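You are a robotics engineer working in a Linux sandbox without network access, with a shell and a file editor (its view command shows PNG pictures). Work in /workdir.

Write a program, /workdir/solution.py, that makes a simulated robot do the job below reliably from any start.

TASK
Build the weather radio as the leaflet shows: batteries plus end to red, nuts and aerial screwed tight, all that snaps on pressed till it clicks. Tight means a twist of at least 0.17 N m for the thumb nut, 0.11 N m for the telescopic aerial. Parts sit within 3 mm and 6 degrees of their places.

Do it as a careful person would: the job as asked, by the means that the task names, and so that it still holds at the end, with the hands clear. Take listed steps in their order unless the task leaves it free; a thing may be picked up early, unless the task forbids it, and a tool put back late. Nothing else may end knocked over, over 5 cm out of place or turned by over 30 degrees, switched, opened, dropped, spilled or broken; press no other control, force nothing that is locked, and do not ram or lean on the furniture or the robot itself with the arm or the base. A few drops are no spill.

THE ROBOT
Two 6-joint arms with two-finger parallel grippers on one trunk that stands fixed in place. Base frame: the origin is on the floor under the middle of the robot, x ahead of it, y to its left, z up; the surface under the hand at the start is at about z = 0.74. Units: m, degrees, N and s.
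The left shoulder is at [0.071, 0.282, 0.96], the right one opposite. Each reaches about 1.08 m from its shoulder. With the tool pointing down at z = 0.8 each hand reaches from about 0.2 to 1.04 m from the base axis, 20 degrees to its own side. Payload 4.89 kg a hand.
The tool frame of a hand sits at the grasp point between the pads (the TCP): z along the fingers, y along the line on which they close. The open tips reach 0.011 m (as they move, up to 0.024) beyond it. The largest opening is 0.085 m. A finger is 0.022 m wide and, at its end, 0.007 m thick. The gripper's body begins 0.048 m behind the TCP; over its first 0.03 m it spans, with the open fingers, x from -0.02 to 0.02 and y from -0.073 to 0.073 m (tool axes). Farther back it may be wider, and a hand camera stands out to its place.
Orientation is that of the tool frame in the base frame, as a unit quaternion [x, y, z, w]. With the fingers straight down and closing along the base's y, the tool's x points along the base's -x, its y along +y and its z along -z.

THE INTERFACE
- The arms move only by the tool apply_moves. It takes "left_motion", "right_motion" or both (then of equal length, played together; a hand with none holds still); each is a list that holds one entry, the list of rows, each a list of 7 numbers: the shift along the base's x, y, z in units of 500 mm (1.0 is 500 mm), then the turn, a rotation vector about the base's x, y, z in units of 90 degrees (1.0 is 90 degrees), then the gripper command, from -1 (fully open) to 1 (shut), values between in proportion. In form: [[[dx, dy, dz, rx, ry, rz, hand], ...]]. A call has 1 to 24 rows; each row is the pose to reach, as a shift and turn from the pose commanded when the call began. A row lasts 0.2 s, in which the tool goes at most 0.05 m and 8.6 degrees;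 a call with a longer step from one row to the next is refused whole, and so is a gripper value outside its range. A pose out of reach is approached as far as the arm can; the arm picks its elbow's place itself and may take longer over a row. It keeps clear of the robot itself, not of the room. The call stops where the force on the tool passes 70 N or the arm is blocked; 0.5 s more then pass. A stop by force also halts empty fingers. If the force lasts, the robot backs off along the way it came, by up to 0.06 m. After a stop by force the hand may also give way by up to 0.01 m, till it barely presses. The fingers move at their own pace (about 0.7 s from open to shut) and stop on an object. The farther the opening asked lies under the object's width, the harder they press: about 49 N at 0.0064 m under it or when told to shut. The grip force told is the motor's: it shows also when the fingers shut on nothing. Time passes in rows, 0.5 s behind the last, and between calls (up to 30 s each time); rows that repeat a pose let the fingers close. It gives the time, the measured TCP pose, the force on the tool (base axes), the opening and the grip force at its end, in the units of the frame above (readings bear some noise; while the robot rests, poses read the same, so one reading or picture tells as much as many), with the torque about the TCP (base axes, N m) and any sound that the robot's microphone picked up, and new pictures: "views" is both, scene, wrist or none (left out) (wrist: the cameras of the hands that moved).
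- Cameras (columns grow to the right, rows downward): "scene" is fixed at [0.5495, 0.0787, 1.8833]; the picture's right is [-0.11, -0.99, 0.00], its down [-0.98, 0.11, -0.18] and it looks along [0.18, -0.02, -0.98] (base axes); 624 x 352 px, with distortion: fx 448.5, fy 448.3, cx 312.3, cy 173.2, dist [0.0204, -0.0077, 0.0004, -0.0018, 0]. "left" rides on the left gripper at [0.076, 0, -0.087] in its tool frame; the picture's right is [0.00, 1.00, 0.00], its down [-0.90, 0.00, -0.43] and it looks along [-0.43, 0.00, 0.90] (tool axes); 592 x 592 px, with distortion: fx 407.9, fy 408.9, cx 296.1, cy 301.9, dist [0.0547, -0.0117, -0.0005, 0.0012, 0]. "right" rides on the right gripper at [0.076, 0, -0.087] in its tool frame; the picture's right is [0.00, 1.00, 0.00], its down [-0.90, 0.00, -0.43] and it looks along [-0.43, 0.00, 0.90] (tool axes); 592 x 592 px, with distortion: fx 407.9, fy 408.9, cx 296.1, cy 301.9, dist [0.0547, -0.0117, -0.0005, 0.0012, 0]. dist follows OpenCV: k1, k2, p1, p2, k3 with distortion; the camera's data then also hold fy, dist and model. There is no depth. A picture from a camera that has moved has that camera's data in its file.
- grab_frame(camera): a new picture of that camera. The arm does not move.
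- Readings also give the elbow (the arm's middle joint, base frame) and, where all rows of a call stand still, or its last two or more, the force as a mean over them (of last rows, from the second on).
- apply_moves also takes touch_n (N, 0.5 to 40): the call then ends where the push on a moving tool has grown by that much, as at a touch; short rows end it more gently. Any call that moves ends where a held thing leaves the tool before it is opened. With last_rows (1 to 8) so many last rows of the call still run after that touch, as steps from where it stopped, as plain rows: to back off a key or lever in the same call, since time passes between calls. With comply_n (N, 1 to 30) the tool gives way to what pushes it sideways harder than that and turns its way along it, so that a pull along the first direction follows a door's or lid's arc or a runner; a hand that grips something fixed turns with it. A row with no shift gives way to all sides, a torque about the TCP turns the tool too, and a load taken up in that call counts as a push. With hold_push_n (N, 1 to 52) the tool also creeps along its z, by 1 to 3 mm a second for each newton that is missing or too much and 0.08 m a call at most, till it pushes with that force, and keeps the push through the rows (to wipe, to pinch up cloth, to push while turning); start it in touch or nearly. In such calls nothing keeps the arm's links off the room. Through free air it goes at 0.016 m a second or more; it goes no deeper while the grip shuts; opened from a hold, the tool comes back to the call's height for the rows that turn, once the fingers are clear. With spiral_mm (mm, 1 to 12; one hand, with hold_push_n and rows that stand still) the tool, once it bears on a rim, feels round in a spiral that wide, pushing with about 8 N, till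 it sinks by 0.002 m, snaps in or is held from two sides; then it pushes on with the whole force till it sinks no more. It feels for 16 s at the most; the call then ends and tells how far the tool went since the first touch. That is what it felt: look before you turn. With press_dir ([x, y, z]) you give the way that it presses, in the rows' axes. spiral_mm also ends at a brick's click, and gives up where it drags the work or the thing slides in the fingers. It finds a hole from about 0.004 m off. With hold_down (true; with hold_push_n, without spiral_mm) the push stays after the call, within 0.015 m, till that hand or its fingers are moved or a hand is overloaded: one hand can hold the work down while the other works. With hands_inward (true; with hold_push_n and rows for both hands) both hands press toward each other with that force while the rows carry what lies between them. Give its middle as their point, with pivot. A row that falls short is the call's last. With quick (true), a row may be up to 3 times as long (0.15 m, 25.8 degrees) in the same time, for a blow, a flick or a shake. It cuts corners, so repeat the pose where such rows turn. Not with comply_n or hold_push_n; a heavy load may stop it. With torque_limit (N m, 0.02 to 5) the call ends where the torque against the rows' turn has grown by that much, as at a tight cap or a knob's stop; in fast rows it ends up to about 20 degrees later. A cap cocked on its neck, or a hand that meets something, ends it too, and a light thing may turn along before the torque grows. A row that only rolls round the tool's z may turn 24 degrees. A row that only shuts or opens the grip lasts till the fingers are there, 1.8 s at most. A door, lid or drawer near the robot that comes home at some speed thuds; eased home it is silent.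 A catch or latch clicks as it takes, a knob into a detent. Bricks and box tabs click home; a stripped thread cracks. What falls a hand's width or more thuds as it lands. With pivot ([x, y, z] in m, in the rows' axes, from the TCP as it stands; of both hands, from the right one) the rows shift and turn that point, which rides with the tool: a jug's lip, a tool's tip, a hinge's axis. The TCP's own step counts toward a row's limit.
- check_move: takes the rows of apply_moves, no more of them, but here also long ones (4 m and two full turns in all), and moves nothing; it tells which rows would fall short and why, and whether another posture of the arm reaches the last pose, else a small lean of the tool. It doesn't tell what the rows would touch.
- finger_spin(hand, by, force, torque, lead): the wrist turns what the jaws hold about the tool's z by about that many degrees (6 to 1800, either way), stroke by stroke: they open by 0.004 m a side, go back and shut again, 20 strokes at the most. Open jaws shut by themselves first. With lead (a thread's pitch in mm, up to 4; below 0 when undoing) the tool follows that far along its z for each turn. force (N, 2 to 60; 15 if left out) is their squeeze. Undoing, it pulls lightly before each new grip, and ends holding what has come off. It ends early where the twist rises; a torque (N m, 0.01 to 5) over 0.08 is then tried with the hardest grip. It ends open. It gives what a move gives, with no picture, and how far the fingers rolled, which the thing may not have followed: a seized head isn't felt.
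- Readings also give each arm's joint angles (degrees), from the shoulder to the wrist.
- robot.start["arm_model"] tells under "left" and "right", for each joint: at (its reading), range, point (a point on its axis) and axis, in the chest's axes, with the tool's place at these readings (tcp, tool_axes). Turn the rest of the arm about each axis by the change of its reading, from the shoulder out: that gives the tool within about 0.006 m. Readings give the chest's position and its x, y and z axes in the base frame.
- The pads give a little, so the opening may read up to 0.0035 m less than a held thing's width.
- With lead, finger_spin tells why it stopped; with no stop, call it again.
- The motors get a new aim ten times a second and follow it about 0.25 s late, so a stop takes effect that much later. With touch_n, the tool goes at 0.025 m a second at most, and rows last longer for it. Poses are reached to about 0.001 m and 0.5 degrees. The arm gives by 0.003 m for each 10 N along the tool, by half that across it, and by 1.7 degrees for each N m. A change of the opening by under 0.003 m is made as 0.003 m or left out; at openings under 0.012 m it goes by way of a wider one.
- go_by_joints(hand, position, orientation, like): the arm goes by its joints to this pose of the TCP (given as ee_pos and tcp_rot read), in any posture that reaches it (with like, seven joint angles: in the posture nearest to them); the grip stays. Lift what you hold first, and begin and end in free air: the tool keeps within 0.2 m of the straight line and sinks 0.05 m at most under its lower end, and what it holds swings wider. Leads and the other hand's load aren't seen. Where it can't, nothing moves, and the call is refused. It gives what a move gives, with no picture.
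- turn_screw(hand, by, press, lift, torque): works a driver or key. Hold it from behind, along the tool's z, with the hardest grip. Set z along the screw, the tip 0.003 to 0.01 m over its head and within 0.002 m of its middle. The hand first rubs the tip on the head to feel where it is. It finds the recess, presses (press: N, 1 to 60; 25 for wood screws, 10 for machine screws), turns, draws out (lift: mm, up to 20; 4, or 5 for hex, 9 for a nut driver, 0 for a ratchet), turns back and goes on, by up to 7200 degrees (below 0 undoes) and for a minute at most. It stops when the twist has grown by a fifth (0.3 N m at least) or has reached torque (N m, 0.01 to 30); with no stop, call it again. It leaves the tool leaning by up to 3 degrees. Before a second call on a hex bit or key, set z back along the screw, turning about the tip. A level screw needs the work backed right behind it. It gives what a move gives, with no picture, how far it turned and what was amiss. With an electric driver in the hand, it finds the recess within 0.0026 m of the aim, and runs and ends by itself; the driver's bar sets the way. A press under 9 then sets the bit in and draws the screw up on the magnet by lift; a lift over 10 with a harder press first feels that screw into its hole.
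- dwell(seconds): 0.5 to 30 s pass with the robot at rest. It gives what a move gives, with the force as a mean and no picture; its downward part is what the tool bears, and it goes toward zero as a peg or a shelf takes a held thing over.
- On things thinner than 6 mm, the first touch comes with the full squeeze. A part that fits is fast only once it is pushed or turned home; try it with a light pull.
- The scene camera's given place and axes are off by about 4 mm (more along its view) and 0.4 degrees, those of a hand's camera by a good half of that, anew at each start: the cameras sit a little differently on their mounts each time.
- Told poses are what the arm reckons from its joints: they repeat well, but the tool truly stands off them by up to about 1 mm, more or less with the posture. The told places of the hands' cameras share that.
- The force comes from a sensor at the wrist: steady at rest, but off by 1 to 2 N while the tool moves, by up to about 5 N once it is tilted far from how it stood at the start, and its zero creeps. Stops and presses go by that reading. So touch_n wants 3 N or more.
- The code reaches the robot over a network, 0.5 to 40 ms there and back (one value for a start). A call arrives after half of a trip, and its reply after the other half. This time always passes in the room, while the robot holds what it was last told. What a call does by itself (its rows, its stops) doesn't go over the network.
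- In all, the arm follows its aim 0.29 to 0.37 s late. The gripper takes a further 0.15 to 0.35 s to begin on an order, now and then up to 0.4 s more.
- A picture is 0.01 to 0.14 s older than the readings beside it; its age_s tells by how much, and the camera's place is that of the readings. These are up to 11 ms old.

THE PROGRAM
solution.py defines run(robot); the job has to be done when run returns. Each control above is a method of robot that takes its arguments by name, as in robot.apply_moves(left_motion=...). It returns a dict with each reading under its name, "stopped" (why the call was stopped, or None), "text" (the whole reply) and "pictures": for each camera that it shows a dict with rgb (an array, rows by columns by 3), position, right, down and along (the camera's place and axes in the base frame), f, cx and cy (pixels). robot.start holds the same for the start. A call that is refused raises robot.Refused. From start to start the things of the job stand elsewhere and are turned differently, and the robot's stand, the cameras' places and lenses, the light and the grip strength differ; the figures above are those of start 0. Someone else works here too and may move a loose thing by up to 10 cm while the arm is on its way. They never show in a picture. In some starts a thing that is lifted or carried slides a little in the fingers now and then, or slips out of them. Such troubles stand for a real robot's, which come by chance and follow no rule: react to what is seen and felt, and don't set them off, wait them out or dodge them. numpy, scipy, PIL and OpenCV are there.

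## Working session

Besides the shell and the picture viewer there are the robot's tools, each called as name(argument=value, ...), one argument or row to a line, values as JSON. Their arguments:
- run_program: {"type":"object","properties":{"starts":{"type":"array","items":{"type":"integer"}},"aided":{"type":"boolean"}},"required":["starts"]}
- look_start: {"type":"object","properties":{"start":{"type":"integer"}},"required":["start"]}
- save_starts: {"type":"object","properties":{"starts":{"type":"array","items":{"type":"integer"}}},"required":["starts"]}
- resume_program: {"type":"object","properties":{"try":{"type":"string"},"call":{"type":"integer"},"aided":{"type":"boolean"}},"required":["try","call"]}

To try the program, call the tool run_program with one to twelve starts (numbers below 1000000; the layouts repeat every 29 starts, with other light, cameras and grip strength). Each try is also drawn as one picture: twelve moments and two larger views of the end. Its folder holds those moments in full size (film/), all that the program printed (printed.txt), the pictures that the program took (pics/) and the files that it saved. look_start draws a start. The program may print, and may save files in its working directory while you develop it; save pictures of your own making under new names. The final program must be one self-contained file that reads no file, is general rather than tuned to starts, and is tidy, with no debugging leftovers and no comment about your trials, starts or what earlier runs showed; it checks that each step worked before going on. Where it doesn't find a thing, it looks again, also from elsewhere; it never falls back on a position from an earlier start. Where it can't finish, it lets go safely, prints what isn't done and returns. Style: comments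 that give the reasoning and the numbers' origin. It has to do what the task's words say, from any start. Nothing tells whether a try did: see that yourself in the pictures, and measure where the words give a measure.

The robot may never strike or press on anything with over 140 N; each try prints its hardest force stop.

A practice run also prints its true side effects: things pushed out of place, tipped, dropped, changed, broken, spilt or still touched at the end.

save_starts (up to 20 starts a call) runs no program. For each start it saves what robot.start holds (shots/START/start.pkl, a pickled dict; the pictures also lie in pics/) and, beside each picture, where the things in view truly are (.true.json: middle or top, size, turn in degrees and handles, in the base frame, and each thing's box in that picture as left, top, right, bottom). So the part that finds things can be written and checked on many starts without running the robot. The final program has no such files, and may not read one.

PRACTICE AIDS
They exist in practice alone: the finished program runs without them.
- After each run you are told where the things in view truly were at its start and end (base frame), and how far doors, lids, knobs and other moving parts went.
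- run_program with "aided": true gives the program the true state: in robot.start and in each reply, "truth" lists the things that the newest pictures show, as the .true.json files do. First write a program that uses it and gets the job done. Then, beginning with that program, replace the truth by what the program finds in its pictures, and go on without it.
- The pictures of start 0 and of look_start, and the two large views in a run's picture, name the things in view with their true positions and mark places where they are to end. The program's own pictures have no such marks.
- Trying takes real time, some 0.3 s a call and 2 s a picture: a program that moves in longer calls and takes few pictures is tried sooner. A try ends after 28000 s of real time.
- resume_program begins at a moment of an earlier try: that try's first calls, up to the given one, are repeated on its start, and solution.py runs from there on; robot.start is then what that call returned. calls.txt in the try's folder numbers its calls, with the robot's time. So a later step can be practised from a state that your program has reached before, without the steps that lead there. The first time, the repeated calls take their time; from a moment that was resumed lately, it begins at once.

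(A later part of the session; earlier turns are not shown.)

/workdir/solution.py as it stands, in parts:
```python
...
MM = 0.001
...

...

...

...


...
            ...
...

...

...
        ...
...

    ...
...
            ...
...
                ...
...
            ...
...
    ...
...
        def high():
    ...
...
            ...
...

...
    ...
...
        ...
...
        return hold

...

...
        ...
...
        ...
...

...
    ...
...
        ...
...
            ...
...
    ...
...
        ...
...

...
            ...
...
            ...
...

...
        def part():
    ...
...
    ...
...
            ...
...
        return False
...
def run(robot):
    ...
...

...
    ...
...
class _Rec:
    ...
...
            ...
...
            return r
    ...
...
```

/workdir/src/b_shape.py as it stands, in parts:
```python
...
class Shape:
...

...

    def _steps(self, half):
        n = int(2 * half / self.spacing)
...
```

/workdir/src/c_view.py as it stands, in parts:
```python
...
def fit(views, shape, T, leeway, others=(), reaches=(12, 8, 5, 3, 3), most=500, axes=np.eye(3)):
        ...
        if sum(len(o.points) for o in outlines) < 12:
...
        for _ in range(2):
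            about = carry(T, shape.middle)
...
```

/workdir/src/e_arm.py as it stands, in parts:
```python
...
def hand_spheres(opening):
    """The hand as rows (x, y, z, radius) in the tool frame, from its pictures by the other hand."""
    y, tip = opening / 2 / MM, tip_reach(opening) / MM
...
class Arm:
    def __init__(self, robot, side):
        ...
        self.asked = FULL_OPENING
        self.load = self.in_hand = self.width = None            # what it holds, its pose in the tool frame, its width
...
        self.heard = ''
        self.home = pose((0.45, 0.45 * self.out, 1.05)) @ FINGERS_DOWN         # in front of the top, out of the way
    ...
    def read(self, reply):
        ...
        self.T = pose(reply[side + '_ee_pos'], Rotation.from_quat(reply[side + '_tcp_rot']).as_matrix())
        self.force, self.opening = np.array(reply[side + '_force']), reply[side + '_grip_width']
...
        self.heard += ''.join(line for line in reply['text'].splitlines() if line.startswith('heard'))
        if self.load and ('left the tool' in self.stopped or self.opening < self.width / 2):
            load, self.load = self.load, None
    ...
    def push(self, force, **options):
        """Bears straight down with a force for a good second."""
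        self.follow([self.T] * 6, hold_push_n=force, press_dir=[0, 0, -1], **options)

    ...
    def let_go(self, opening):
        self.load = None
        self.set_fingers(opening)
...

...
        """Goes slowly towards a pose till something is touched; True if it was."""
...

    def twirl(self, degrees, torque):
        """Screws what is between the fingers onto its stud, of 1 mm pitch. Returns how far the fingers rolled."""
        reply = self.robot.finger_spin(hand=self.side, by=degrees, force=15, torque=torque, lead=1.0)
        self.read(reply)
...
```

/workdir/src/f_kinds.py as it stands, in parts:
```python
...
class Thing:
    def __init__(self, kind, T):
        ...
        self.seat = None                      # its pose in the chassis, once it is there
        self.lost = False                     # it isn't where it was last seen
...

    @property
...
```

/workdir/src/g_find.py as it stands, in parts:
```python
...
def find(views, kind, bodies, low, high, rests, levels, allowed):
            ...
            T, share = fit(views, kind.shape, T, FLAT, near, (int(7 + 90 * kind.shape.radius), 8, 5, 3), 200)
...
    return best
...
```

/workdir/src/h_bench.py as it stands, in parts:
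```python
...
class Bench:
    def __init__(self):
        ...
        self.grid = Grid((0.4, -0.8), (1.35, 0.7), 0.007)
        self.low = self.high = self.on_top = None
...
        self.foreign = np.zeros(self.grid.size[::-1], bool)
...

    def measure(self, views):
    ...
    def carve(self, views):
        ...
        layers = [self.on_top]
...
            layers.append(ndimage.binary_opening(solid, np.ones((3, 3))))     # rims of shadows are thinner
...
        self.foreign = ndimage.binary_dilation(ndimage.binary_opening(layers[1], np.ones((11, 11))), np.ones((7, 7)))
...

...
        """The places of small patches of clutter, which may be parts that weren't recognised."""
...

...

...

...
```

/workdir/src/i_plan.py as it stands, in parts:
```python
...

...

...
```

```bash
cd /workdir && python - <<'E'
def sub(f,a,b):
    s=open(f).read(); assert a in s,(f,a); open(f,'w').write(s.replace(a,b,1))
# --- arm
f='src/e_arm.py'
sub(f,"""        self.load = self.in_hand = self.width = None            # what it holds, its pose in the tool frame, its width
""","""        self.load = self.in_hand = self.width = None            # what it holds, its pose in the tool frame, its width
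        self.first_sight = None                                 # how that looked before it could slide
""")
sub(f,"""        self.stopped = reply['stopped']
""","""        self.stopped, self.pictures = reply['stopped'] or '', reply.get('pictures')
""")
sub(f,"'left the tool' in (self.stopped or '')","'left the tool' in self.stopped")
sub(f,"""        self.load = None
        self.set_fingers(opening)
        self.move(backed(self.T, LOOK), 0.015)
""","""        self.load = None
        self.set_fingers(opening)
        self.move(backed(self.T, LOOK), 0.016)

    def feel(self, T):
        \"\"\"Goes slowly towards a pose till something is touched; True if it was.\"\"\"
        return not self.move(T, 0.003, touch_n=4)
""")
sub(f,"""        self.load = None
        reply = self.robot.finger_spin""","""        reply = self.robot.finger_spin""")
# --- view
f='src/c_view.py'
sub(f,"""Returns the pose and the share of edges found.\"\"\"""","""Returns the pose and the share of edges found, which is
    NaN if there are hardly any in view.\"\"\"""")
sub(f,"            return T, 0.0\n","            return T, np.nan\n")
sub('src/g_find.py',"best = max(best, (merit * share, T), key=lambda guess: guess[0])","if merit * share > best[0]:\n                best = (merit * share, T)")
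# --- shape
sub('src/b_shape.py','''    def _steps(self, half):''','''    def joined(self, other, shift):
        """This shape and another one, shifted against it, as one."""
        return Shape(*self.solids, *(other.solids + np.r_[shift / MM, np.zeros(5)]), spacing=self.spacing / MM)

    def _steps(self, half):''')
# --- bench
f='src/h_bench.py'
sub(f,"""        self.clutter = np.ones((1, *self.foreign.shape))
""","""        self.heights = self.grid.cell * np.arange(56)
        # Till the top has been seen, all of it counts as high as the tallest thing of the kit, the aerial on its stand.
        self.clutter = np.maximum(self.heights - 0.145, 0)[:, None, None] + self.foreign
""")
sub(f,"""        for z in TABLE + self.grid.cell * np.arange(40):
            solid = layers[-1] & (sum(view.flattened(k, self.grid, z) for view, k in zip(views, known)) < 0.5)
""","""        for z in self.heights:
            solid = layers[-1] & (sum(view.flattened(k, self.grid, TABLE + z) for view, k in zip(views, known)) < 0.5)
            solid &= z < 0.28                                                 # the leaflet's board is the highest thing
""")
sub(f,"""        self.clutter = ndimage.distance_transform_edt(~np.array(layers[1:] + [layers[0] & False] * 16)) * self.grid.cell
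""","""        self.clutter = ndimage.distance_transform_edt(~np.array(layers[1:])) * self.grid.cell

    def strays(self):
        \"\"\"The places of small patches of clutter, which may be parts that weren't recognised.\"\"\"
        labels, count = ndimage.label((self.clutter[0] == 0) & ~self.foreign)
        return [self.grid.points(TABLE)[labels == 1 + i].mean(0) for i in range(count)]

    def add(self, thing):
        \"\"\"Takes in a thing that may have counted as clutter so far.\"\"\"
        self.things.append(thing)
        if self.carved:
            own = ndimage.binary_dilation(self.footprint([(thing.shape, thing.T)]), iterations=3) & ~self.foreign
            if (self.clutter[0][own] == 0).any():
                self.clutter = ndimage.distance_transform_edt((self.clutter > 0) | own) * self.grid.cell

    def leeway(self, thing):
        \"\"\"A thing that reaches over the tray or the stand may lie on it, or half on it.\"\"\"
        rests = [(t.shape, t.T) for t in self.things if t.kind.name in ('tray', 'stand') and t is not thing]
        over = self.footprint(rests) & ndimage.binary_erosion(self.footprint([(thing.shape, thing.T)]))
        return ASKEW if over.any() and thing.kind.name != 'aerial' else FLAT
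""")
sub(f,"        self.low = self.high = self.on_top = None\n","        self.low = self.high = self.on_top = None\n        self.carved = False\n")
sub(f,"        self.foreign = ndimage.binary_dilation(ndimage.binary_opening(layers[1]","        self.carved = True\n        self.foreign = ndimage.binary_dilation(ndimage.binary_opening(layers[1]")
sub('src/i_plan.py',"LIFT, STEEPEST = 0.025, 70 ","LIFT, STEEPEST = 0.03, 70  ")
E
cat > src/j_eyes.py <<'E'


# ---------------------------------------------------------------------------------------------
# Getting about and looking
# ---------------------------------------------------------------------------------------------

EYE = np.array([0.076, 0, -0.087])            # the hand camera's place in the tool frame
GAZE = spin(Y, -13.5)[:3, 2]                  # and the middle of what it sees beside the fingers
PRESENT = 0.4                                 # close up, a thing in its place shows more of its edges than this

# Points on the top for each arm to look at; together the views cover all that the arms can reach.
SURVEY = {'left': [(0.7, 0.36), (0.98, 0.36), (0.98, 0.1), (0.7, 0.1)],
          'right': [(0.7, -0.4), (0.9, -0.64), (0.98, -0.4), (0.98, -0.14), (0.7, -0.14)]}


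def gap(A, B, shape):
    """How far a shape's corners lie apart at two poses, at most."""
    return np.linalg.norm(carry(A, shape.corners) - carry(B, shape.corners), axis=2).max()


class Looker:
    """Keeps the bench up to date with what the hand cameras see."""

    def __init__(self, robot):
        self.bench = Bench()
        self.arms = [Arm(robot, side) for side in ('left', 'right')]
        self.searches = 0

    @property
    def chassis(self):
        return self.bench.one('chassis')

    def go(self, arm, goal):
        ways = route(self.bench, arm, goal)
        if ways is None:
            raise Mishap(f'the {arm.side} hand has no free way')
        if not all(arm.follow(way) for way in ways) or np.linalg.norm((arm.T - goal)[:3, 3]) > 0.01:
            raise Mishap(f'the {arm.side} hand was held up on its way')

    def park(self, arm):
        if np.linalg.norm((arm.T - arm.home)[:3, 3]) > 0.01:
            self.go(arm, arm.home)

    def travel(self, arm, goal):
        """Only one arm is over the top at a time, so they can't meet or hide things from each other."""
        self.park(self.arms[arm is self.arms[0]])
        self.go(arm, goal)

    def look(self, arm):
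        arm.follow([arm.T], views='wrist')                # the still row lets the arm come to rest
        return View(arm.pictures[arm.side], arm, self.bench)

    def viewpoint(self, arm, target, distance, lean, roll):
        """A free pose to see a point from, as near to the wish as the arm's reach allows; None if there is none."""
        heading = np.degrees(np.arctan2(*(target - arm.base)[1::-1]))
        for farther, steeper in itertools.product((0, 0.05, 0.1, 0.15), range(lean, 50, 5)):
            turn = tool_turn(heading, steeper, roll * arm.out)
            T = pose(target - carry(turn, EYE + (distance + farther) * GAZE)) @ turn
            if arm.reaches(T) and self.bench.room(arm.spheres(T, FULL_OPENING)).min() > 0.015:
                return T
        return None

    def look_at(self, arm, target, distance, lean=0, roll=0):
        """A list of the view of a point, empty if the arm can't get one."""
        T = self.viewpoint(arm, target, distance, lean, roll)
        if T is None:
            return []
        arm.asked = FULL_OPENING
        self.travel(arm, T)
        return [self.look(arm)]

    def survey(self):
        """Rolled by 150 degrees, the camera stands out beyond the hand, and its arm casts no shadow on what it sees."""
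        views = []
        for arm in self.arms:
            own = [view for at in SURVEY[arm.side] for view in self.look_at(arm, np.r_[at, TABLE], 0.38, 15, 150)]
            arm.top_colour = np.median([view.patches[0][1] for view in own], 0)
            views += own
        return views

    def discover(self, kind, views, low, high, rests):
        """Takes in the likeliest thing of a kind between two corners, if it is likely enough."""
        bench, level = self.bench, TABLE
        if kind.name == 'aerial' and bench.one('stand'):
            middle, level = bench.one('stand').middle, TABLE + 0.008
            low, high = middle - 0.1, middle + 0.1
        merit, T = find(views, kind, bench.bodies(), low, high, rests, [level], bench.allowed())
        if merit < SURE:
            return None
        thing = Thing(kind, T)
        if bench.leeway(thing) is ASKEW:
            self.refit(thing, views)
        bench.add(thing)
        return thing

    def take_stock(self):
        """Finds the kit, and from three more views of the chassis each, how the cameras sit on the hands."""
        bench = self.bench
        views = self.survey()
        bench.measure(views)
        for kind in KINDS.values():
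            if kind.name == 'loudspeaker':                # the drawings on the leaflet could pass for small parts
                bench.carve(views)
            for _ in range(kind.count):
                self.discover(kind, views, bench.low - 0.01, bench.high + 0.01, kind.rests[:1])
            if kind.name == 'chassis':
                chassis = self.chassis or self.search(kind)
                closer = [view for arm in self.arms[::-1] for wish in ((0.27, 15, 90), (0.27, 0, 0), (0.22, 15, -90))
                          for view in self.look_at(arm, chassis.middle, *wish)]
                chassis.T, chassis.seat = calibrate(views + closer, self.arms, chassis.shape, chassis.T), np.eye(4)
        bench.carve(views + closer)

    def search(self, kind, near=()):
        """Looks for a thing of a kind where it was last, then at whatever wasn't recognised, then everywhere.
        Each search looks from another side, as a gleam can spoil a view."""
        self.searches += 1
        everywhere = [np.r_[x, y, TABLE] for y in np.arange(self.bench.high[1] - 0.1, -0.6, -0.2) for x in (0.7, 0.92)]
        strays = sorted(self.bench.strays(), key=lambda at: abs(at[1]))
        for at in [*near, *strays, *everywhere]:
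            arm = self.arms[int(at[1] < 0)]
            views = self.look_at(arm, np.r_[at[:2], TABLE], 0.3, 0, (150, 0, -100)[self.searches % 3])
            thing = views and self.discover(kind, views, at - 0.16, at + 0.16, kind.rests)
            if thing:
                return thing
        raise Mishap(f'no {kind.name} was found')

    def fetch(self, kind):
        """The loose things of a kind; lost ones are sought first, as they may lie in the way."""
        for thing in [thing for thing in self.bench.things if thing.lost]:
            self.bench.things.remove(thing)
            self.search(thing.kind, [thing.middle])
        return [thing for thing in self.bench.things if thing.kind is kind and thing.seat is None] or [self.search(kind)]

    def refit(self, thing, views, leeway=None):
        """Fits a thing to views, and returns the share of its edges that they show. A battery is tried both ways."""
        others = neighbours(self.bench.bodies(thing), thing.shape, thing.T)
        leeway = leeway or self.bench.leeway(thing)
        starts = [thing.T] + [thing.T @ spin(X, 180)] * (thing.kind.name == 'battery' and thing.seat is None)
        if leeway is ASKEW:
            starts += [raised(T, 0.005) for T in starts]
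        T, share = max((fit(views, thing.shape, T, leeway, others) for T in starts), key=lambda found: found[1])
        if share >= PRESENT:
            thing.T = T
        return share

    def confirm(self, thing, views):
        """Makes sure from close views that a thing lies as planned."""
        before = thing.T
        if self.refit(thing, views) < PRESENT:
            thing.lost = thing.seat is None
            raise Mishap(f'the {thing.kind.name} is not where it was')
        if gap(before, thing.T, thing.shape) > 0.008:
            raise Mishap(f'the {thing.kind.name} lies otherwise than planned')

    def follow_radio(self, views):
        """Pushes shift the radio by a millimetre or two, so it is fitted anew in each view of it."""
        if self.refit(self.chassis, views, DRIFT) < PRESENT:
            raise Mishap('the radio is not where it was')
        self.bench.place_radio(self.chassis.T)

    def sight_load(self, arm, view, in_hand):
        """Fits the load in the tool frame. It can slide and swing between the pads, but not move across them."""
        others = [(finger_shape(arm.opening), arm.T)]
        T, share = fit([view], arm.load.shape, arm.T @ in_hand, BETWEEN_PADS, others, (14, 9, 5, 3, 3), axes=arm.T[:3, :3])
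        return inverse(arm.T) @ T, share

    def follow_load(self, arm, view):
        """Compares the load's pose in the fingers with that seen before the lift; what the fit errs by drops out."""
        nominal, first, first_share = arm.first_sight
        seen, share = self.sight_load(arm, view, first)
        if share < 0.8 * first_share:
            slides = [mm(x, 0, z) @ spin(Y, swing) @ first for x, z, swing in SLIDES]
            seen, share = max([(seen, share)] + [self.sight_load(arm, view, T) for T in slides], key=lambda found: found[1])
        if share < 0.5 * first_share:
            raise Mishap(f'the {arm.load.kind.name} has shifted in the fingers')
        arm.in_hand = seen @ inverse(first) @ nominal if gap(seen, first, arm.load.shape) > 1.2 * MM else nominal
        arm.load.T = arm.T @ arm.in_hand
E
python - <<'E'
def sub(f,a,b):
    s=open(f).read(); assert a in s,(f,a); open(f,'w').write(s.replace(a,b,1))
sub('/workdir/src/j_eyes.py',"""
# Points on the top for""","""DRIFT = [0.003, 0.003, 1e-4, 1e-4, 1e-4, 0.02]            # leeway of the radio from one step to the next
BETWEEN_PADS = [0.004, 0.0005, 0.004, 0.02, 0.15, 0.02]   # and of a load, along the tool's axes
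SLIDES = [(7, 0, 0), (-7, 0, 0), (0, 7, 0), (0, 0, 15), (0, 0, -15)]      # where else to seek a load: mm, mm, degrees

# Points on the top for""")
E
cat > src/k_job.py <<'E'


# ---------------------------------------------------------------------------------------------
# Building
# ---------------------------------------------------------------------------------------------

AROUND = np.array([spin(Z, heading) for heading in range(0, 360, 15)])
PRESSES = (15, 25, 35, 45, 52)                # N; push fits take up to 45
# The aerial's rod slips in the fingers at about the twist asked for, so its knurled foot is taken from the side.
FOOT_GRIPS = [Grip(mm(0, 0, z) @ tool_turn(0, lean, 180), 0.0176) for z, lean in ((28, 50), (27, 55), (27, 62))]
STROKE = 30                                   # degrees


class Builder(Looker):
    def take(self, thing, hold):
        """Looks at the thing from 8 and from 3.5 cm, grips it, and checks its width."""
        arm, grasp, views = hold.arm, inverse(thing.T) @ hold.tool, []
        arm.asked = hold.opening
        self.travel(arm, backed(hold.tool, LOOK))
        for distance in (0.035, 0):
            views.append(self.look(arm))
            self.confirm(thing, views)
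            if not arm.move(backed(thing.T @ grasp, distance), 0.006, touch_n=6):
                raise Mishap(f'the fingers met something on their way to the {thing.kind.name}')
        arm.set_fingers(0)
        if not -0.005 < arm.opening - hold.grip.width < 0.0025:               # the pads give by up to 3.5 mm
            raise Mishap(f'the {thing.kind.name} is not in the fingers as planned')
        arm.load, arm.width, arm.in_hand = thing, hold.grip.width, inverse(hold.grip.tool)

    def pick(self, thing, hold):
        arm = hold.arm
        self.take(thing, hold)
        seen, share = self.sight_load(arm, self.look(arm), arm.in_hand)
        arm.first_sight = arm.in_hand, seen, share
        arm.move(raised(arm.T, LIFT), 0.008)

    def put_down(self, hold):
        arm = hold.arm
        place = hold.tool @ inverse(hold.grip.tool)
        self.travel(arm, raised(hold.tool, LIFT))
        self.follow_load(arm, self.look(arm))
        tool = place @ inverse(arm.in_hand)
        arm.move(raised(tool, LIFT))
        arm.feel(raised(tool, -0.004))
        if arm.T[2, 3] - tool[2, 3] > 0.005:
            raise Mishap(f'something lies where the {arm.load.kind.name} was to be put')
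        arm.let_go(hold.opening)

    def carry_over(self, thing, legs):
        take, _, put = legs[0]
        self.pick(thing, take)
        self.put_down(put)

    def slide_chassis(self):
        """Nuts and aerial can only be screwed with the fingers straight down, which the arms can't do far out."""
        bench, chassis = self.bench, self.chassis
        while not within_reach(self.arms, [chassis.T], 0.001)[0]:
            way, blocking = plan_chassis(bench, self.arms)
            if way is None:
                raise Mishap('there is no place within reach for the chassis')
            if blocking:
                thing = min(blocking, key=lambda thing: thing.shape.radius)
                spots = bench.spots(thing, way[-1][:3, 3], [(chassis.shape, T) for T in way])
                legs = plan(bench, self.arms, thing, spots)
                if not legs:
                    raise Mishap(f'the {thing.kind.name} can not be cleared out of the way of the chassis')
                self.carry_over(thing, legs)
                continue
            legs = plan(bench, self.arms, chassis, way[-1:])
            if not legs:
                raise Mishap('the chassis can not be gripped')
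            take, _, put = legs[0]
            self.take(chassis, take)
            take.arm.move(way[-1] @ take.grip.tool, 0.01)
            take.arm.let_go(put.opening)
            self.follow_radio([self.look(take.arm)])

    def lower(self, arm, tool, step):
        """Feels a part into its seat and pushes it home; True if it came down far enough."""
        def high():
            return arm.T[2, 3] - tool[2, 3]

        arm.move(raised(tool, HOVER))
        rest = arm.force
        if arm.move(raised(tool, 0.016), 0.006, touch_n=6):
            arm.feel(raised(tool, -0.003))
        if step.push:
            arm.push(step.push)
            if high() > step.slack:
                arm.push(max(step.push, 8), spiral_mm=3)
        arm.ease(rest)
        return high() < step.slack

    def insert(self, thing, step, hold):
        arm, chassis = hold.arm, self.chassis
        seat = inverse(chassis.T) @ hold.tool @ inverse(hold.grip.tool)
        arm.heard = ''
        for _ in range(3):
            self.travel(arm, raised(chassis.T @ seat @ inverse(arm.in_hand), HOVER))
            view = self.look(arm)
            self.follow_load(arm, view)
            self.follow_radio([view])
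            if self.lower(arm, chassis.T @ seat @ inverse(arm.in_hand), step):
                thing.seat, thing.clicked = step.seat, 'snap' in arm.heard
                arm.let_go(hold.opening)
                self.bench.place_radio(chassis.T)
                return
            arm.move(raised(arm.T, HOVER), 0.01)
        raise Mishap(f'the {thing.kind.name} does not go into its place')

    def inspect(self, thing, arm):
        """Checks in a picture that a part has stayed in its seat."""
        view = self.look(arm)
        self.follow_radio([view])
        others = neighbours(self.bench.bodies(thing), thing.shape, thing.T)
        T, share = fit([view], thing.shape, thing.T, ASKEW, others)
        return share

    def hold_upright(self, thing, grips, gaps=GAPS):
        """The best hold on a seated part by one of the grips, which may be turned to any heading."""
        headings = inverse(pose(turn=thing.T[:3, :3])) @ AROUND
        hold = min((best_hold(self.bench, arm, thing, thing.T, grip, symmetries=headings, gaps=gaps)
                    for arm in self.arms for grip in grips),
                   key=lambda hold: hold.cost + 0.5 * np.linalg.norm((hold.arm.T - thing.T)[:2, 3]))
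        if hold.cost == np.inf:
            raise Mishap(f'no hand can get at the {thing.kind.name}')
        return hold

    def approach(self, thing, hold):
        """Brings the hand close to a hold on a seated part, and returns that hold's pose as now seen."""
        grasp = inverse(thing.T) @ hold.tool
        hold.arm.asked = hold.opening
        self.travel(hold.arm, backed(hold.tool, HOVER))
        self.follow_radio([self.look(hold.arm)])
        return thing.T @ grasp

    def touch_top(self, thing, top):
        """Sets the shut fingertips on a part. Returns the arm, its force in free air, and the part's height
        above where it should be."""
        above = step_above = 0.008
        tips = [Grip(mm(0, 0, top) @ raised(backed(tool_turn(0, lean, 180), tip_reach(0)), above), 0) for lean in (0, 12)]
        hold = self.hold_upright(thing, tips, gaps=[0])
        arm, tool = hold.arm, self.approach(thing, hold)
        arm.move(raised(tool, 0.004), 0.01)
        rest = arm.force
        if not arm.feel(raised(tool, -above - 0.008)):
            raise Mishap(f'the {thing.kind.name} is not in its place')
        return arm, rest, arm.T[2, 3] - tool[2, 3] + above

    def press(self, thing, step):
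        arm, rest, high = self.touch_top(thing, step.top)
        arm.heard = ''
        for force in PRESSES:
            arm.push(force)
            if 'snap' in arm.heard:
                thing.clicked = True
                break
        arm.ease(rest)
        arm.move(backed(arm.T, LOOK), 0.02)
        if not thing.clicked:
            raise Mishap(f'the {thing.kind.name} does not click')

    def spin_down(self, thing, torque, turns):
        """Twirls a part down its thread from above; True if the twist rose to the torque within so many turns."""
        hold = self.hold_upright(thing, thing.kind.grips[:1])
        arm, tool = hold.arm, self.approach(thing, hold)
        if not arm.move(tool, 0.006, touch_n=6):
            raise Mishap(f'the fingers met something on their way to the {thing.kind.name}')
        for _ in range(turns):
            turns -= arm.twirl(min(1440, int(360 * turns)), torque) / 360
            if arm.stopped or turns < 0.3:
                break
        tight = 'rose to the torque' in arm.stopped
        arm.let_go(hold.opening)
        return tight

    def tighten_foot(self, thing, torque):
        """Turns the aerial clockwise by its foot, stroke by stroke, till two strokes running end at the torque."""
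        strokes = [[best_hold(self.bench, arm, thing, thing.T, grip, symmetries=(heading @ spin(Z, -turn))[None])
                    for turn in (0, STROKE / 2, STROKE)] for arm in self.arms for grip in FOOT_GRIPS for heading in AROUND]
        holds = min(strokes, key=lambda holds: sum(hold.cost for hold in holds))
        if any(hold.cost == np.inf for hold in holds):
            raise Mishap('no hand can get at the foot of the aerial')
        arm, tool, stops = holds[0].arm, self.approach(thing, holds[0]), 0
        for _ in range(15):
            if not arm.move(tool, 0.006, touch_n=8):
                raise Mishap('the fingers met something on their way to the aerial')
            arm.set_fingers(0)
            way = [twisted(arm.T, np.radians([0, 0, 0, 0, 0, -turn]), tool[:3, 3]) for turn in range(2, STROKE + 1, 2)]
            stops = 0 if arm.follow(way, torque_limit=torque) else stops + 1
            arm.set_fingers(holds[0].opening)
            if stops == 2:
                break
        arm.let_go(holds[0].opening)
        return stops == 2

    def screw(self, thing, step):
        """The twist aimed at lies well above the one asked for, as the wrist's reading is noisy."""
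        if thing.kind.name == 'aerial':
            self.spin_down(thing, 0.07, 5)
            tight = self.tighten_foot(thing, step.twist + 0.1)
        else:
            tight = self.spin_down(thing, step.twist + 0.05, 8)
        if not tight:
            raise Mishap(f'the {thing.kind.name} does not get tight')

    def place(self, step):
        """Brings the handiest part of a kind into its seat, changing grips on the way where that is needed."""
        for _ in range(5):
            plans = [(plan_seating(self.bench, self.arms, thing, step), thing) for thing in self.fetch(step.kind)]
            plans = [(legs, thing) for legs, thing in plans if legs]
            if not plans:
                raise Mishap(f'no hand can bring the {step.kind.name} to its place')
            legs, thing = min(plans, key=lambda p: sum(take.cost + put.cost + HANDLING for take, _, put in p[0]))
            if len(legs) == 1:
                take, _, put = legs[0]
                self.pick(thing, take)
                self.insert(thing, step, put)
                self.inspect(thing, put.arm)
                return
            self.carry_over(thing, legs)
        raise Mishap(f'the {step.kind.name} does not come to lie as it can be fitted')

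    def work(self, step):
        """Does what is still missing of a step."""
        def part():
            return next((thing for thing in self.bench.things if thing.seat is step.seat), None)

        if not part():
            self.slide_chassis()
            self.place(step)
        thing = part()
        if step.top and not thing.clicked:
            self.press(thing, step)
        if step.twist:
            self.screw(thing, step)
        if step.kind.name in ('panel', 'lid'):            # from now on the radio is known by their edges
            self.bench.things.remove(thing)
            self.chassis.shape = self.chassis.shape.joined(thing.shape, step.seat[:3, 3])

    def recover(self):
        """Frees the hands: a load is put down on a free spot, and empty fingers open a little and draw back."""
        for arm in self.arms:
            if arm.load and arm.load.seat is None:
                thing, grip = arm.load, Grip(inverse(arm.in_hand), arm.width)
                holds = [best_hold(self.bench, arm, thing, T, grip) for T in self.bench.spots(thing, thing.middle)]
                hold = min(holds, key=lambda hold: hold.cost, default=None)
                if hold and hold.cost < np.inf:
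                    self.put_down(hold)
            elif arm.T[2, 3] < TABLE + 0.1:
                arm.let_go(max(arm.asked, arm.opening + 0.008 * (arm.opening > 0.002)))

    def attempt(self, action, *arguments):
        """Tries an action till it works, some times; False if it doesn't."""
        for retry in range(8):
            try:
                if retry:
                    self.recover()
                action(*arguments)
                return True
            except Mishap as mishap:
                print(f'Trouble: {mishap}.')
        return False

    def leave(self):
        for arm in self.arms:
            self.park(arm)


def run(robot):
    builder, left = Builder(robot), list(STEPS)
    if builder.attempt(builder.take_stock):
        while left and builder.attempt(builder.work, left[0]):
            left.pop(0)
    if left:
        builder.attempt(builder.recover)
    builder.attempt(builder.leave)
    print('Not done: ' + ', '.join(step.kind.name for step in left) if left else 'The radio is built.')
E
python - <<'E'
def sub(f,a,b):
    s=open(f).read(); assert a in s,(f,a); open(f,'w').write(s.replace(a,b,1))
f='/workdir/src/i_plan.py'
sub(f,"def within_reach(arms, chassis):","def within_reach(arms, chassis, spare):")
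sub(f,"arm.reaches(tools, 0.005)","arm.reaches(tools, spare)")
sub(f,"for twist in twists])\n    loose","for twist in twists], 0.006)\n    loose")
sub(f,"    under = bench.footprint([(CHASSIS, chassis.T)])","    under = bench.footprint([(chassis.shape, chassis.T)])")
sub(f,"bench.footprint([(CHASSIS, T) for T in way])","bench.footprint([(chassis.shape, T) for T in way])")
sub('/workdir/src/f_kinds.py',"        self.lost = False                     # it isn't where it was last seen\n","        self.lost = False                     # it isn't where it was last seen\n        self.clicked = False\n")
sub('/workdir/src/k_job.py',"above = step_above = 0.008","above = 0.008")
E
cat > dev/tail.py <<'E'


# ============================ development logging (not part of the final file) ============================
import pickle as _pk, time as _tm, traceback as _tb
_S = dict(n=0, t=0.0, truth=None, f=None)
_TRUE = {'chassis': 'radio chassis', 'panel': 'radio panel', 'lid': 'battery lid', 'battery': 'radio battery', 'aerial': 'telescopic aerial',
         'crank': 'winding crank', 'bulb': 'alert lamp', 'cap': 'lamp dome', 'stand': 'parts rest', 'tray': 'battery rest'}
def _p(*a): print(f"[{_S['n']} {_S['t']:.0f}s]", *a, flush=True)
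def _r(v, k=1): return str(np.round(np.asarray(v, float), k).tolist()).replace(',', '')
def _rel(A, B, about=np.zeros(3), axes=np.eye(3)):
    return f"{_r((carry(B, about) - carry(A, about)) @ axes * 1000)}{_r(turn_between(A, B) @ axes)}"
def _true(t):
    c = [x for x in _S['truth'] or () if x['name'] == _TRUE.get(t.kind.name, t.kind.name)]
    if not c: return ''
    x = min(c, key=lambda x: np.linalg.norm(np.array(x['centre']) - t.middle))
    return f" TRUE-me {_r((np.array(x['centre']) - t.middle) * 1000, 0)} yaw {x['yaw']} tilt {x['tilt']} z {x['foot_top_z']}"
class _Rec:
    def __init__(s, robot):
        s.r, s.start, s.Refused = robot, robot.start, robot.Refused
        s.dump('start', {}, robot.start)
    def dump(s, name, kw, r):
        if _S['f'] is None: return
        d = dict(r); d['pictures'] = {c: {k: v for k, v in p.items() if k != 'rgb'} for c, p in (r.get('pictures') or {}).items()}
        _pk.dump((name, kw, d), _S['f']); _S['f'].flush()
    def __getattr__(s, name):
        def call(**kw):
            r = getattr(s.r, name)(**kw); _S['n'] += 1; _S['t'] = r.get('time_s', _S['t'])
            if r.get('pictures') and r.get('truth') is not None: _S['truth'] = r['truth']
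            s.dump(name, kw, r)
            side = kw.get('hand') or ('left' if 'left_motion' in kw else 'right')
            odd = [l[:170] for l in r['text'].split('\n') if l and not l.startswith(('time_s', 'left_', 'right_', 'chest', 'strokes', 'picture'))]
            odd = ['touch' if 'as much as was asked' in l else l for l in odd]
            opts = {k: v for k, v in kw.items() if not k.endswith('motion') and k not in ('views', 'press_dir', 'hand', 'force', 'lead')}
            if odd or 'hold_push_n' in kw or 'torque_limit' in kw:
                _p('   ', side[0], name[:6], opts, 'at', _r(np.array(r[side + '_ee_pos']) * 1000), 'F', _r(r[side + '_force']), 'tz', r[side + '_wrist_torque'][2], 'w', r[side + '_grip_width'], '|', '; '.join(odd))
            return r
        return call
def _wrap(cls, name, before=None, after=None):
    f = getattr(cls, name)
    def g(s, *a, **k):
        m = before(s, *a, **k) if before else None
        r = f(s, *a, **k)
        if after: after(s, m, r, *a, **k)
        return r
    setattr(cls, name, g)
def _h(h): return f"{h.arm.side[0]} lean {angle(h.tool[:3, 2], -Z):.0f} w {h.grip.width * 1000:.0f} open {h.opening * 1000:.0f} cost {h.cost:.1f} at {_r(h.tool[:3, 3], 3)}"
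_find, _fit = find, fit
def find(views, kind, *a):
    r = _find(views, kind, *a); _p('  find', kind.name, f'{r[0]:.2f}', '' if r[1] is None else _r(carry(r[1], kind.shape.middle), 3)); return r
_wrap(Looker, 'refit', lambda s, t, *a: t.T, lambda s, T0, r, t, v, *a: _p('  refit', t.kind.name, len(v), f'share {r:.2f}', _rel(T0, t.T, t.shape.middle), _true(t) if t.kind.name != 'chassis' else ''))
_wrap(Looker, 'sight_load', None, lambda s, m, r, arm, v, H: _p('  sight', f'share {r[1]:.2f}', _rel(H, r[0], arm.load.shape.middle), _true(arm.load)))
_wrap(Looker, 'follow_load', None, lambda s, m, r, arm, v: arm.in_hand is not arm.first_sight[0] and _p('  SLID', _rel(arm.first_sight[0], arm.in_hand, arm.load.shape.middle), _true(arm.load)))
_wrap(Looker, 'search', lambda s, k, *a: _p('SEARCH', k.name))
_wrap(Builder, 'take', lambda s, t, h: _p(' take', t.kind.name, _h(h)), lambda s, m, r, t, h: _p(f'  gripped {h.arm.opening * 1000:.1f} F', _r(h.arm.force)))
_wrap(Builder, 'put_down', lambda s, h: _p(' put_down', _h(h)))
_wrap(Builder, 'insert', lambda s, t, st, h: _p(' insert', t.kind.name, _h(h)))
_wrap(Builder, 'lower', None, lambda s, m, r, arm, tool, st: _p('  lowered', r, _rel(tool, arm.T, axes=s.chassis.T[:3, :3]), 'F', _r(arm.force), arm.heard))
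_wrap(Builder, 'approach', lambda s, t, h: _p(' approach', t.kind.name, _h(h)))
_wrap(Builder, 'touch_top', None, lambda s, m, r, t, top: _p(f'  top high {r[2] * 1000:.1f} z {r[0].T[2, 3] * 1000:.1f}'))
_wrap(Arm, 'ease', None, lambda s, m, r, rest: _p(f'  eased z {s.T[2, 3] * 1000:.1f} F', _r(s.force - rest)))
def _insp(s, m, r, t, arm):
    T, sh = _fit([_S['view']], t.shape, t.T, ASKEW, neighbours(s.bench.bodies(t), t.shape, t.T))
    _p('  inspect', t.kind.name, f'share {sh:.2f}', _rel(t.T, T, t.shape.middle, s.chassis.T[:3, :3]), _true(t))
_wrap(Builder, 'inspect', None, _insp)
_wrap(Looker, 'look', None, lambda s, m, r, arm: _S.update(view=r))
def _step(s, st):
    _S['b'] = s; _p('STEP', STEPS.index(st), st.kind.name, f'cpu {_tm.process_time():.0f}')
_wrap(Builder, 'work', _step)
_wrap(Builder, 'recover', lambda s: _p('RECOVER'))
_run = run
def run(robot):
    _S['f'] = None if getattr(robot, 'replay', 0) else open('log.pkl', 'wb')
    if 'STOP_AT' in globals(): del STEPS[STOP_AT:]
    try: _run(_Rec(robot))
    except Exception: _tb.print_exc(); print(_tb.format_exc())
    _p('END', f'cpu {_tm.process_time():.0f}')
E
cat > dev/mk.py <<'E'
import sys,glob
s=''.join(open(f).read() for f in sorted(glob.glob('/workdir/src/[a-z]_*.py')))
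if sys.argv[1:2]!=['final']: s+=open('/workdir/dev/tail.py').read()+'\n'.join(sys.argv[1:])+'\n'
compile(s,'solution.py','exec'); open('/workdir/solution.py','w').write(s); print(len(s.splitlines()),'lines')
E
python dev/mk.py STOP_AT=2 && python -c "import solution" && python -m pyflakes solution.py 2>&1 | head
```

```text
1710 lines
python3.13: No module named pyflakes
```

run_program(
  starts=[58,60],
  aided=true,
)

```text
start 58: the program ran to its end; ended at 667 s after 327 calls; force stops 0; side effects: none; picture: runs/019_start58/film.png
truly, at the start (base frame, m): radio chassis middle [0.815, 0.045, 0.769], turned -90.0 degrees; loudspeaker middle [0.684, 0.011, 0.756], turned -25.0 degrees; dynamo middle [0.741, -0.285, 0.766], turned 19.0 degrees; tuner board middle [0.684, 0.426, 0.76], turned 171.0 degrees; radio panel middle [0.875, 0.357, 0.754], turned 72.0 degrees; ferrite rod middle [0.714, -0.365, 0.748], turned 44.0 degrees; radio battery middle [0.953, 0.077, 0.753], turned -106.0 degrees; radio battery middle [0.677, 0.078, 0.753], turned 178.0 degrees; radio battery middle [0.884, -0.364, 0.753], turned 33.0 degrees; battery lid middle [0.945, -0.215, 0.752], turned 0.0 degrees; thumb nut middle [0.616, -0.004, 0.748], turned -154.0 degrees; thumb nut middle [0.734, -0.2, 0.748], turned 36.0 degrees; telescopic aerial middle [0.664, -0.248, 0.815], turned -80.0 degrees; small knob middle [0.954, -0.028, 0.749], turned -105.0 degrees; small knob middle [0.95, 0.171, 0.749], turned -15.0 degrees; tuning knob middle [0.612, 0.112, 0.749], turned 38.0 degrees
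truly, at the end (base frame, m): radio chassis middle [0.81, 0.043, 0.769], turned -90.0 degrees; loudspeaker middle [0.684, 0.011, 0.756], turned -25.0 degrees; dynamo middle [0.846, 0.023, 0.772], turned -1.0 degrees; tuner board middle [0.684, 0.426, 0.76], turned 171.0 degrees; radio panel middle [0.875, 0.357, 0.754], turned 72.0 degrees; ferrite rod middle [0.714, -0.365, 0.748], turned 44.0 degrees; radio battery middle [0.953, 0.077, 0.753], turned -106.0 degrees; radio battery middle [0.677, 0.078, 0.753], turned 178.0 degrees; radio battery middle [0.884, -0.364, 0.753], turned 33.0 degrees; battery lid middle [0.945, -0.215, 0.752], turned 0.0 degrees; thumb nut middle [0.734, -0.2, 0.748], turned 36.0 degrees; telescopic aerial middle [0.664, -0.248, 0.815], turned -80.0 degrees; small knob middle [0.954, -0.028, 0.749], turned -105.0 degrees; small knob middle [0.95, 0.171, 0.749], turned -15.0 degrees; winding crank middle [0.637, 0.18, 0.749], turned -173.0 degrees; alert lamp middle [0.647, -0.299, 0.747], turned 150.0 degrees
 [0.6 -0.7 0.2] tz 0.01 w 0.0851 | left joints allow a turn about the tool's z of: [160.0, -180.0]
[315 641s]     l apply_ {} at [704.8 4.8 945.4] F [0.3 -0.5 -0.3] tz -0.01 w 0.0851 | left joints allow a turn about the tool's z of: [160.0, -180.0]
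[315 641s]   find dynamo 0.05 [0.863 -0.128 0.766]
[316 643s]     l apply_ {} at [892.9 20.9 942.9] F [1.5 -0.6 -0.1] tz 0.0 w 0.0851 | left joints allow a turn about the tool's z of: [160.0, -180.0]
[317 644s]     l apply_ {} at [893.0 21.1 942.6] F [1.5 -0.2 -0.2] tz -0.02 w 0.0851 | left joints allow a turn about the tool's z of: [160.0, -180.0]
[317 644s]   find dynamo 0.04 [0.882 -0.144 0.766]
[318 648s]     l apply_ {} at [450.1 449.7 1049.3] F [0.9 -0.6 0.2] tz -0.01 w 0.0851 | left joints allow a turn about the tool's z of: [150.0, -200.0]
[319 652s]     r apply_ {} at [705.6 -191.1 944.9] F [-1.3 -0.5 -1.4] tz 0.01 w 0.0851 | right joints allow a turn about the tool's z of: [180.0, -160.0]
[320 654s]     r apply_ {} at [706.1 -190.3 945.0] F [-1.2 -0.4 -1.4] tz 0.01 w 0.0851 | right joints allow a turn about the tool's z of: [180.0, -160.0]
[320 654s]   find dynamo 0.01 [0.794 -0.16 0.766]
[321 656s]     r apply_ {} at [908.2 -195.1 944.2] F [-1.3 0.1 -1.1] tz 0.01 w 0.0851 | right joints allow a turn about the tool's z of: [180.0, -160.0]
[322 657s]     r apply_ {} at [908.2 -195.3 944.1] F [-1.5 -0.2 -1.1] tz 0.01 w 0.0851 | right joints allow a turn about the tool's z of: [180.0, -160.0]
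[322 657s]   find dynamo 0.04 [0.826 -0.254 0.766]
[323 659s]     r apply_ {} at [706.2 -391.5 945.0] F [0.4 -0.7 -2.0] tz 0.03 w 0.0851 | right joints allow a turn about the tool's z of: [180.0, -160.0]
[324 660s]     r apply_ {} at [706.2 -391.6 945.0] F [0.3 -0.7 -1.7] tz 0.03 w 0.0851 | right joints allow a turn about the tool's z of: [180.0, -160.0]
[324 660s]   find dynamo 0.05 [0.755 -0.525 0.766]
[325 662s]     r apply_ {} at [925.9 -390.6 944.9] F [-1.2 0.2 -0.9] tz 0.03 w 0.0851 | right joints allow a turn about the tool's z of: [180.0, -160.0]
[326 663s]     r apply_ {} at [925.8 -391.0 945.0] F [-0.9 0.2 -1.0] tz 0.02 w 0.0851 | right joints allow a turn about the tool's z of: [180.0, -160.0]
[326 663s]   find dynamo 0.03 [0.874 -0.529 0.766]
Trouble: the right hand has no free way.
[326 663s] RECOVER
[327 667s]     r apply_ {} at [450.7 -450.1 1048.9] F [-1.1 -0.7 -0.8] tz 0.03 w 0.0851 | right joints allow a turn about the tool's z of: [200.0, -150.0]
Not done: dynamo, loudspeaker
[327 667s] END cpu 37

start 60: the program ran to its end; ended at 1060 s after 595 calls; force stops 0; side effects: none; picture: runs/019_start60/film.png
truly, at the start (base frame, m): radio chassis middle [0.875, 0.049, 0.769], turned -90.0 degrees; loudspeaker middle [0.792, -0.138, 0.756], turned -173.0 degrees; dynamo middle [0.787, -0.228, 0.766], turned 142.0 degrees; tuner board middle [0.814, 0.326, 0.76], turned -90.0 degrees; radio panel middle [0.948, 0.341, 0.754], turned 89.0 degrees; ferrite rod middle [0.783, -0.324, 0.748], turned 155.0 degrees; radio battery middle [0.924, -0.339, 0.753], turned -19.0 degrees; radio battery middle [0.7, -0.34, 0.753], turned -115.0 degrees; radio battery middle [0.999, -0.047, 0.753], turned 59.0 degrees; battery lid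 middle [1.091, -0.283, 0.752], turned 42.0 degrees; thumb nut middle [0.694, 0.268, 0.748], turned -40.0 degrees; thumb nut middle [1.0, 0.058, 0.748], turned -140.0 degrees; telescopic aerial middle [0.708, -0.252, 0.815], turned -92.0 degrees; small knob middle [0.657, 0.171, 0.749], turned -150.0 degrees; small knob middle [0.768, 0.23, 0.749], turned -169.0 degrees; tuning knob middle [0.736, 0.009, 0.749], turned 31.0 degrees
truly, at the end (base frame, m): radio chassis middle [0.813, 0.078, 0.769], turned -72.0 degrees; loudspeaker middle [0.738, 0.314, 0.756], turned -147.0 degrees; dynamo middle [0.854, 0.07, 0.772], turned 18.0 degrees; tuner board middle [0.814, 0.326, 0.76], turned -90.0 degrees; radio panel middle [0.948, 0.341, 0.754], turned 89.0 degrees; ferrite rod middle [0.783, -0.324, 0.748], turned 155.0 degrees; radio battery middle [0.924, -0.339, 0.753], turned -19.0 degrees; radio battery middle [0.7, -0.34, 0.753], turned -115.0 degrees; radio battery middle [0.999, -0.047, 0.753], turned 59.0 degrees; battery lid middle [1.091, -0.283, 0.752], turned 42.0 degrees; thumb nut middle [0.694, 0.268, 0.748], turned -40.0 degrees; thumb nut middle [1.0, 0.058, 0.748], turned -140.0 degrees; telescopic aerial middle [0.708, -0.252, 0.815], turned -92.0 degrees; small knob middle [0.657, 0.171, 0.749], turned -150.0 degrees; small knob middle [0.768, 0.23, 0.749], turned -169.0 degrees; tuning knob middle [0.734, 0.008, 0.749], turned 30.0 degrees
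hold_push_n': 6} at [808.7 170.8 797.0] F [-2.1 3.5 6.4] tz -0.02 w 0.0527 | left joints allow a turn about the tool's z of: [110.0, -230.0]
[585 1043s]     l apply_ {'hold_push_n': 8, 'spiral_mm': 3} at [808.5 171.2 784.8] F [-0.2 0.2 0.9] tz -0.02 w 0.0527 | left joints allow a turn about the tool's z of: [110.0, -230.0]; the left tool went since the first touch: [-0.0004, 0.0004, -0.0122]; stopped in row 6 (left hand): it sank and bears again, or is held from two sides; the commanded pose is now the measured one
[585 1043s]   eased z 784.8 F [0.0 0.0 1.4]
[585 1043s]   lowered False [-1.3 -0.6 2.6][0.1 -0.0 0.0] F [-0.2 0.2 0.9] 
[586 1045s]     l apply_ {} at [809.1 171.1 830.2] F [-0.3 0.1 -0.5] tz -0.04 w 0.0527 | left joints allow a turn about the tool's z of: [110.0, -230.0]
Trouble: the loudspeaker does not go into its place.
[586 1045s] RECOVER
[586 1045s]  put_down l lean 0 w 54 open 76 cost 0.0 at [0.736 0.313 0.778]
[587 1046s]     l apply_ {} at [808.4 171.2 857.0] F [-0.5 0.3 -0.8] tz -0.02 w 0.0527 | left joints allow a turn about the tool's z of: [110.0, -230.0]
[588 1048s]     l apply_ {} at [736.3 313.4 858.4] F [-0.2 0.0 -0.8] tz -0.02 w 0.0527 | left joints allow a turn about the tool's z of: [170.0, -170.0]
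[589 1049s]     l apply_ {} at [735.9 312.4 808.6] F [-0.2 0.3 0.0] tz -0.01 w 0.0527 | left joints allow a turn about the tool's z of: [170.0, -170.0]
[590 1050s]     l apply_ {} at [735.8 312.4 808.6] F [-0.4 0.3 -0.1] tz -0.03 w 0.0527 | left joints allow a turn about the tool's z of: [170.0, -170.0]
[590 1050s]   sight share 0.66 [0.2 0.2 0.3][-0.0 -0.1 0.0]  TRUE-me [1.0 0.0 -1.0] yaw -147.0 tilt 0 z [0.769, 0.803]
[591 1051s]     l apply_ {} at [735.7 313.3 808.2] F [0.2 -0.3 -0.3] tz -0.02 w 0.0527 | left joints allow a turn about the tool's z of: [170.0, -170.0]
[592 1054s]     l apply_ {'touch_n': 4} at [736.3 313.1 778.8] F [-0.3 0.2 0.9] tz -0.03 w 0.0527 | left joints allow a turn about the tool's z of: [170.0, -170.0]; touch
[593 1055s]     l apply_ {} at [736.3 313.2 778.8] F [-0.2 0.1 0.3] tz -0.02 w 0.0756 | left joints allow a turn about the tool's z of: [170.0, -170.0]
[594 1057s]     l apply_ {} at [736.2 312.2 858.9] F [-0.5 -0.2 -0.3] tz -0.05 w 0.0756 | left joints allow a turn about the tool's z of: [170.0, -170.0]
[595 1060s]     l apply_ {} at [450.2 450.2 1049.8] F [0.1 0.3 0.5] tz -0.03 w 0.0756 | left joints allow a turn about the tool's z of: [150.0, -200.0]
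Not done: loudspeaker
[595 1060s] END cpu 32
```

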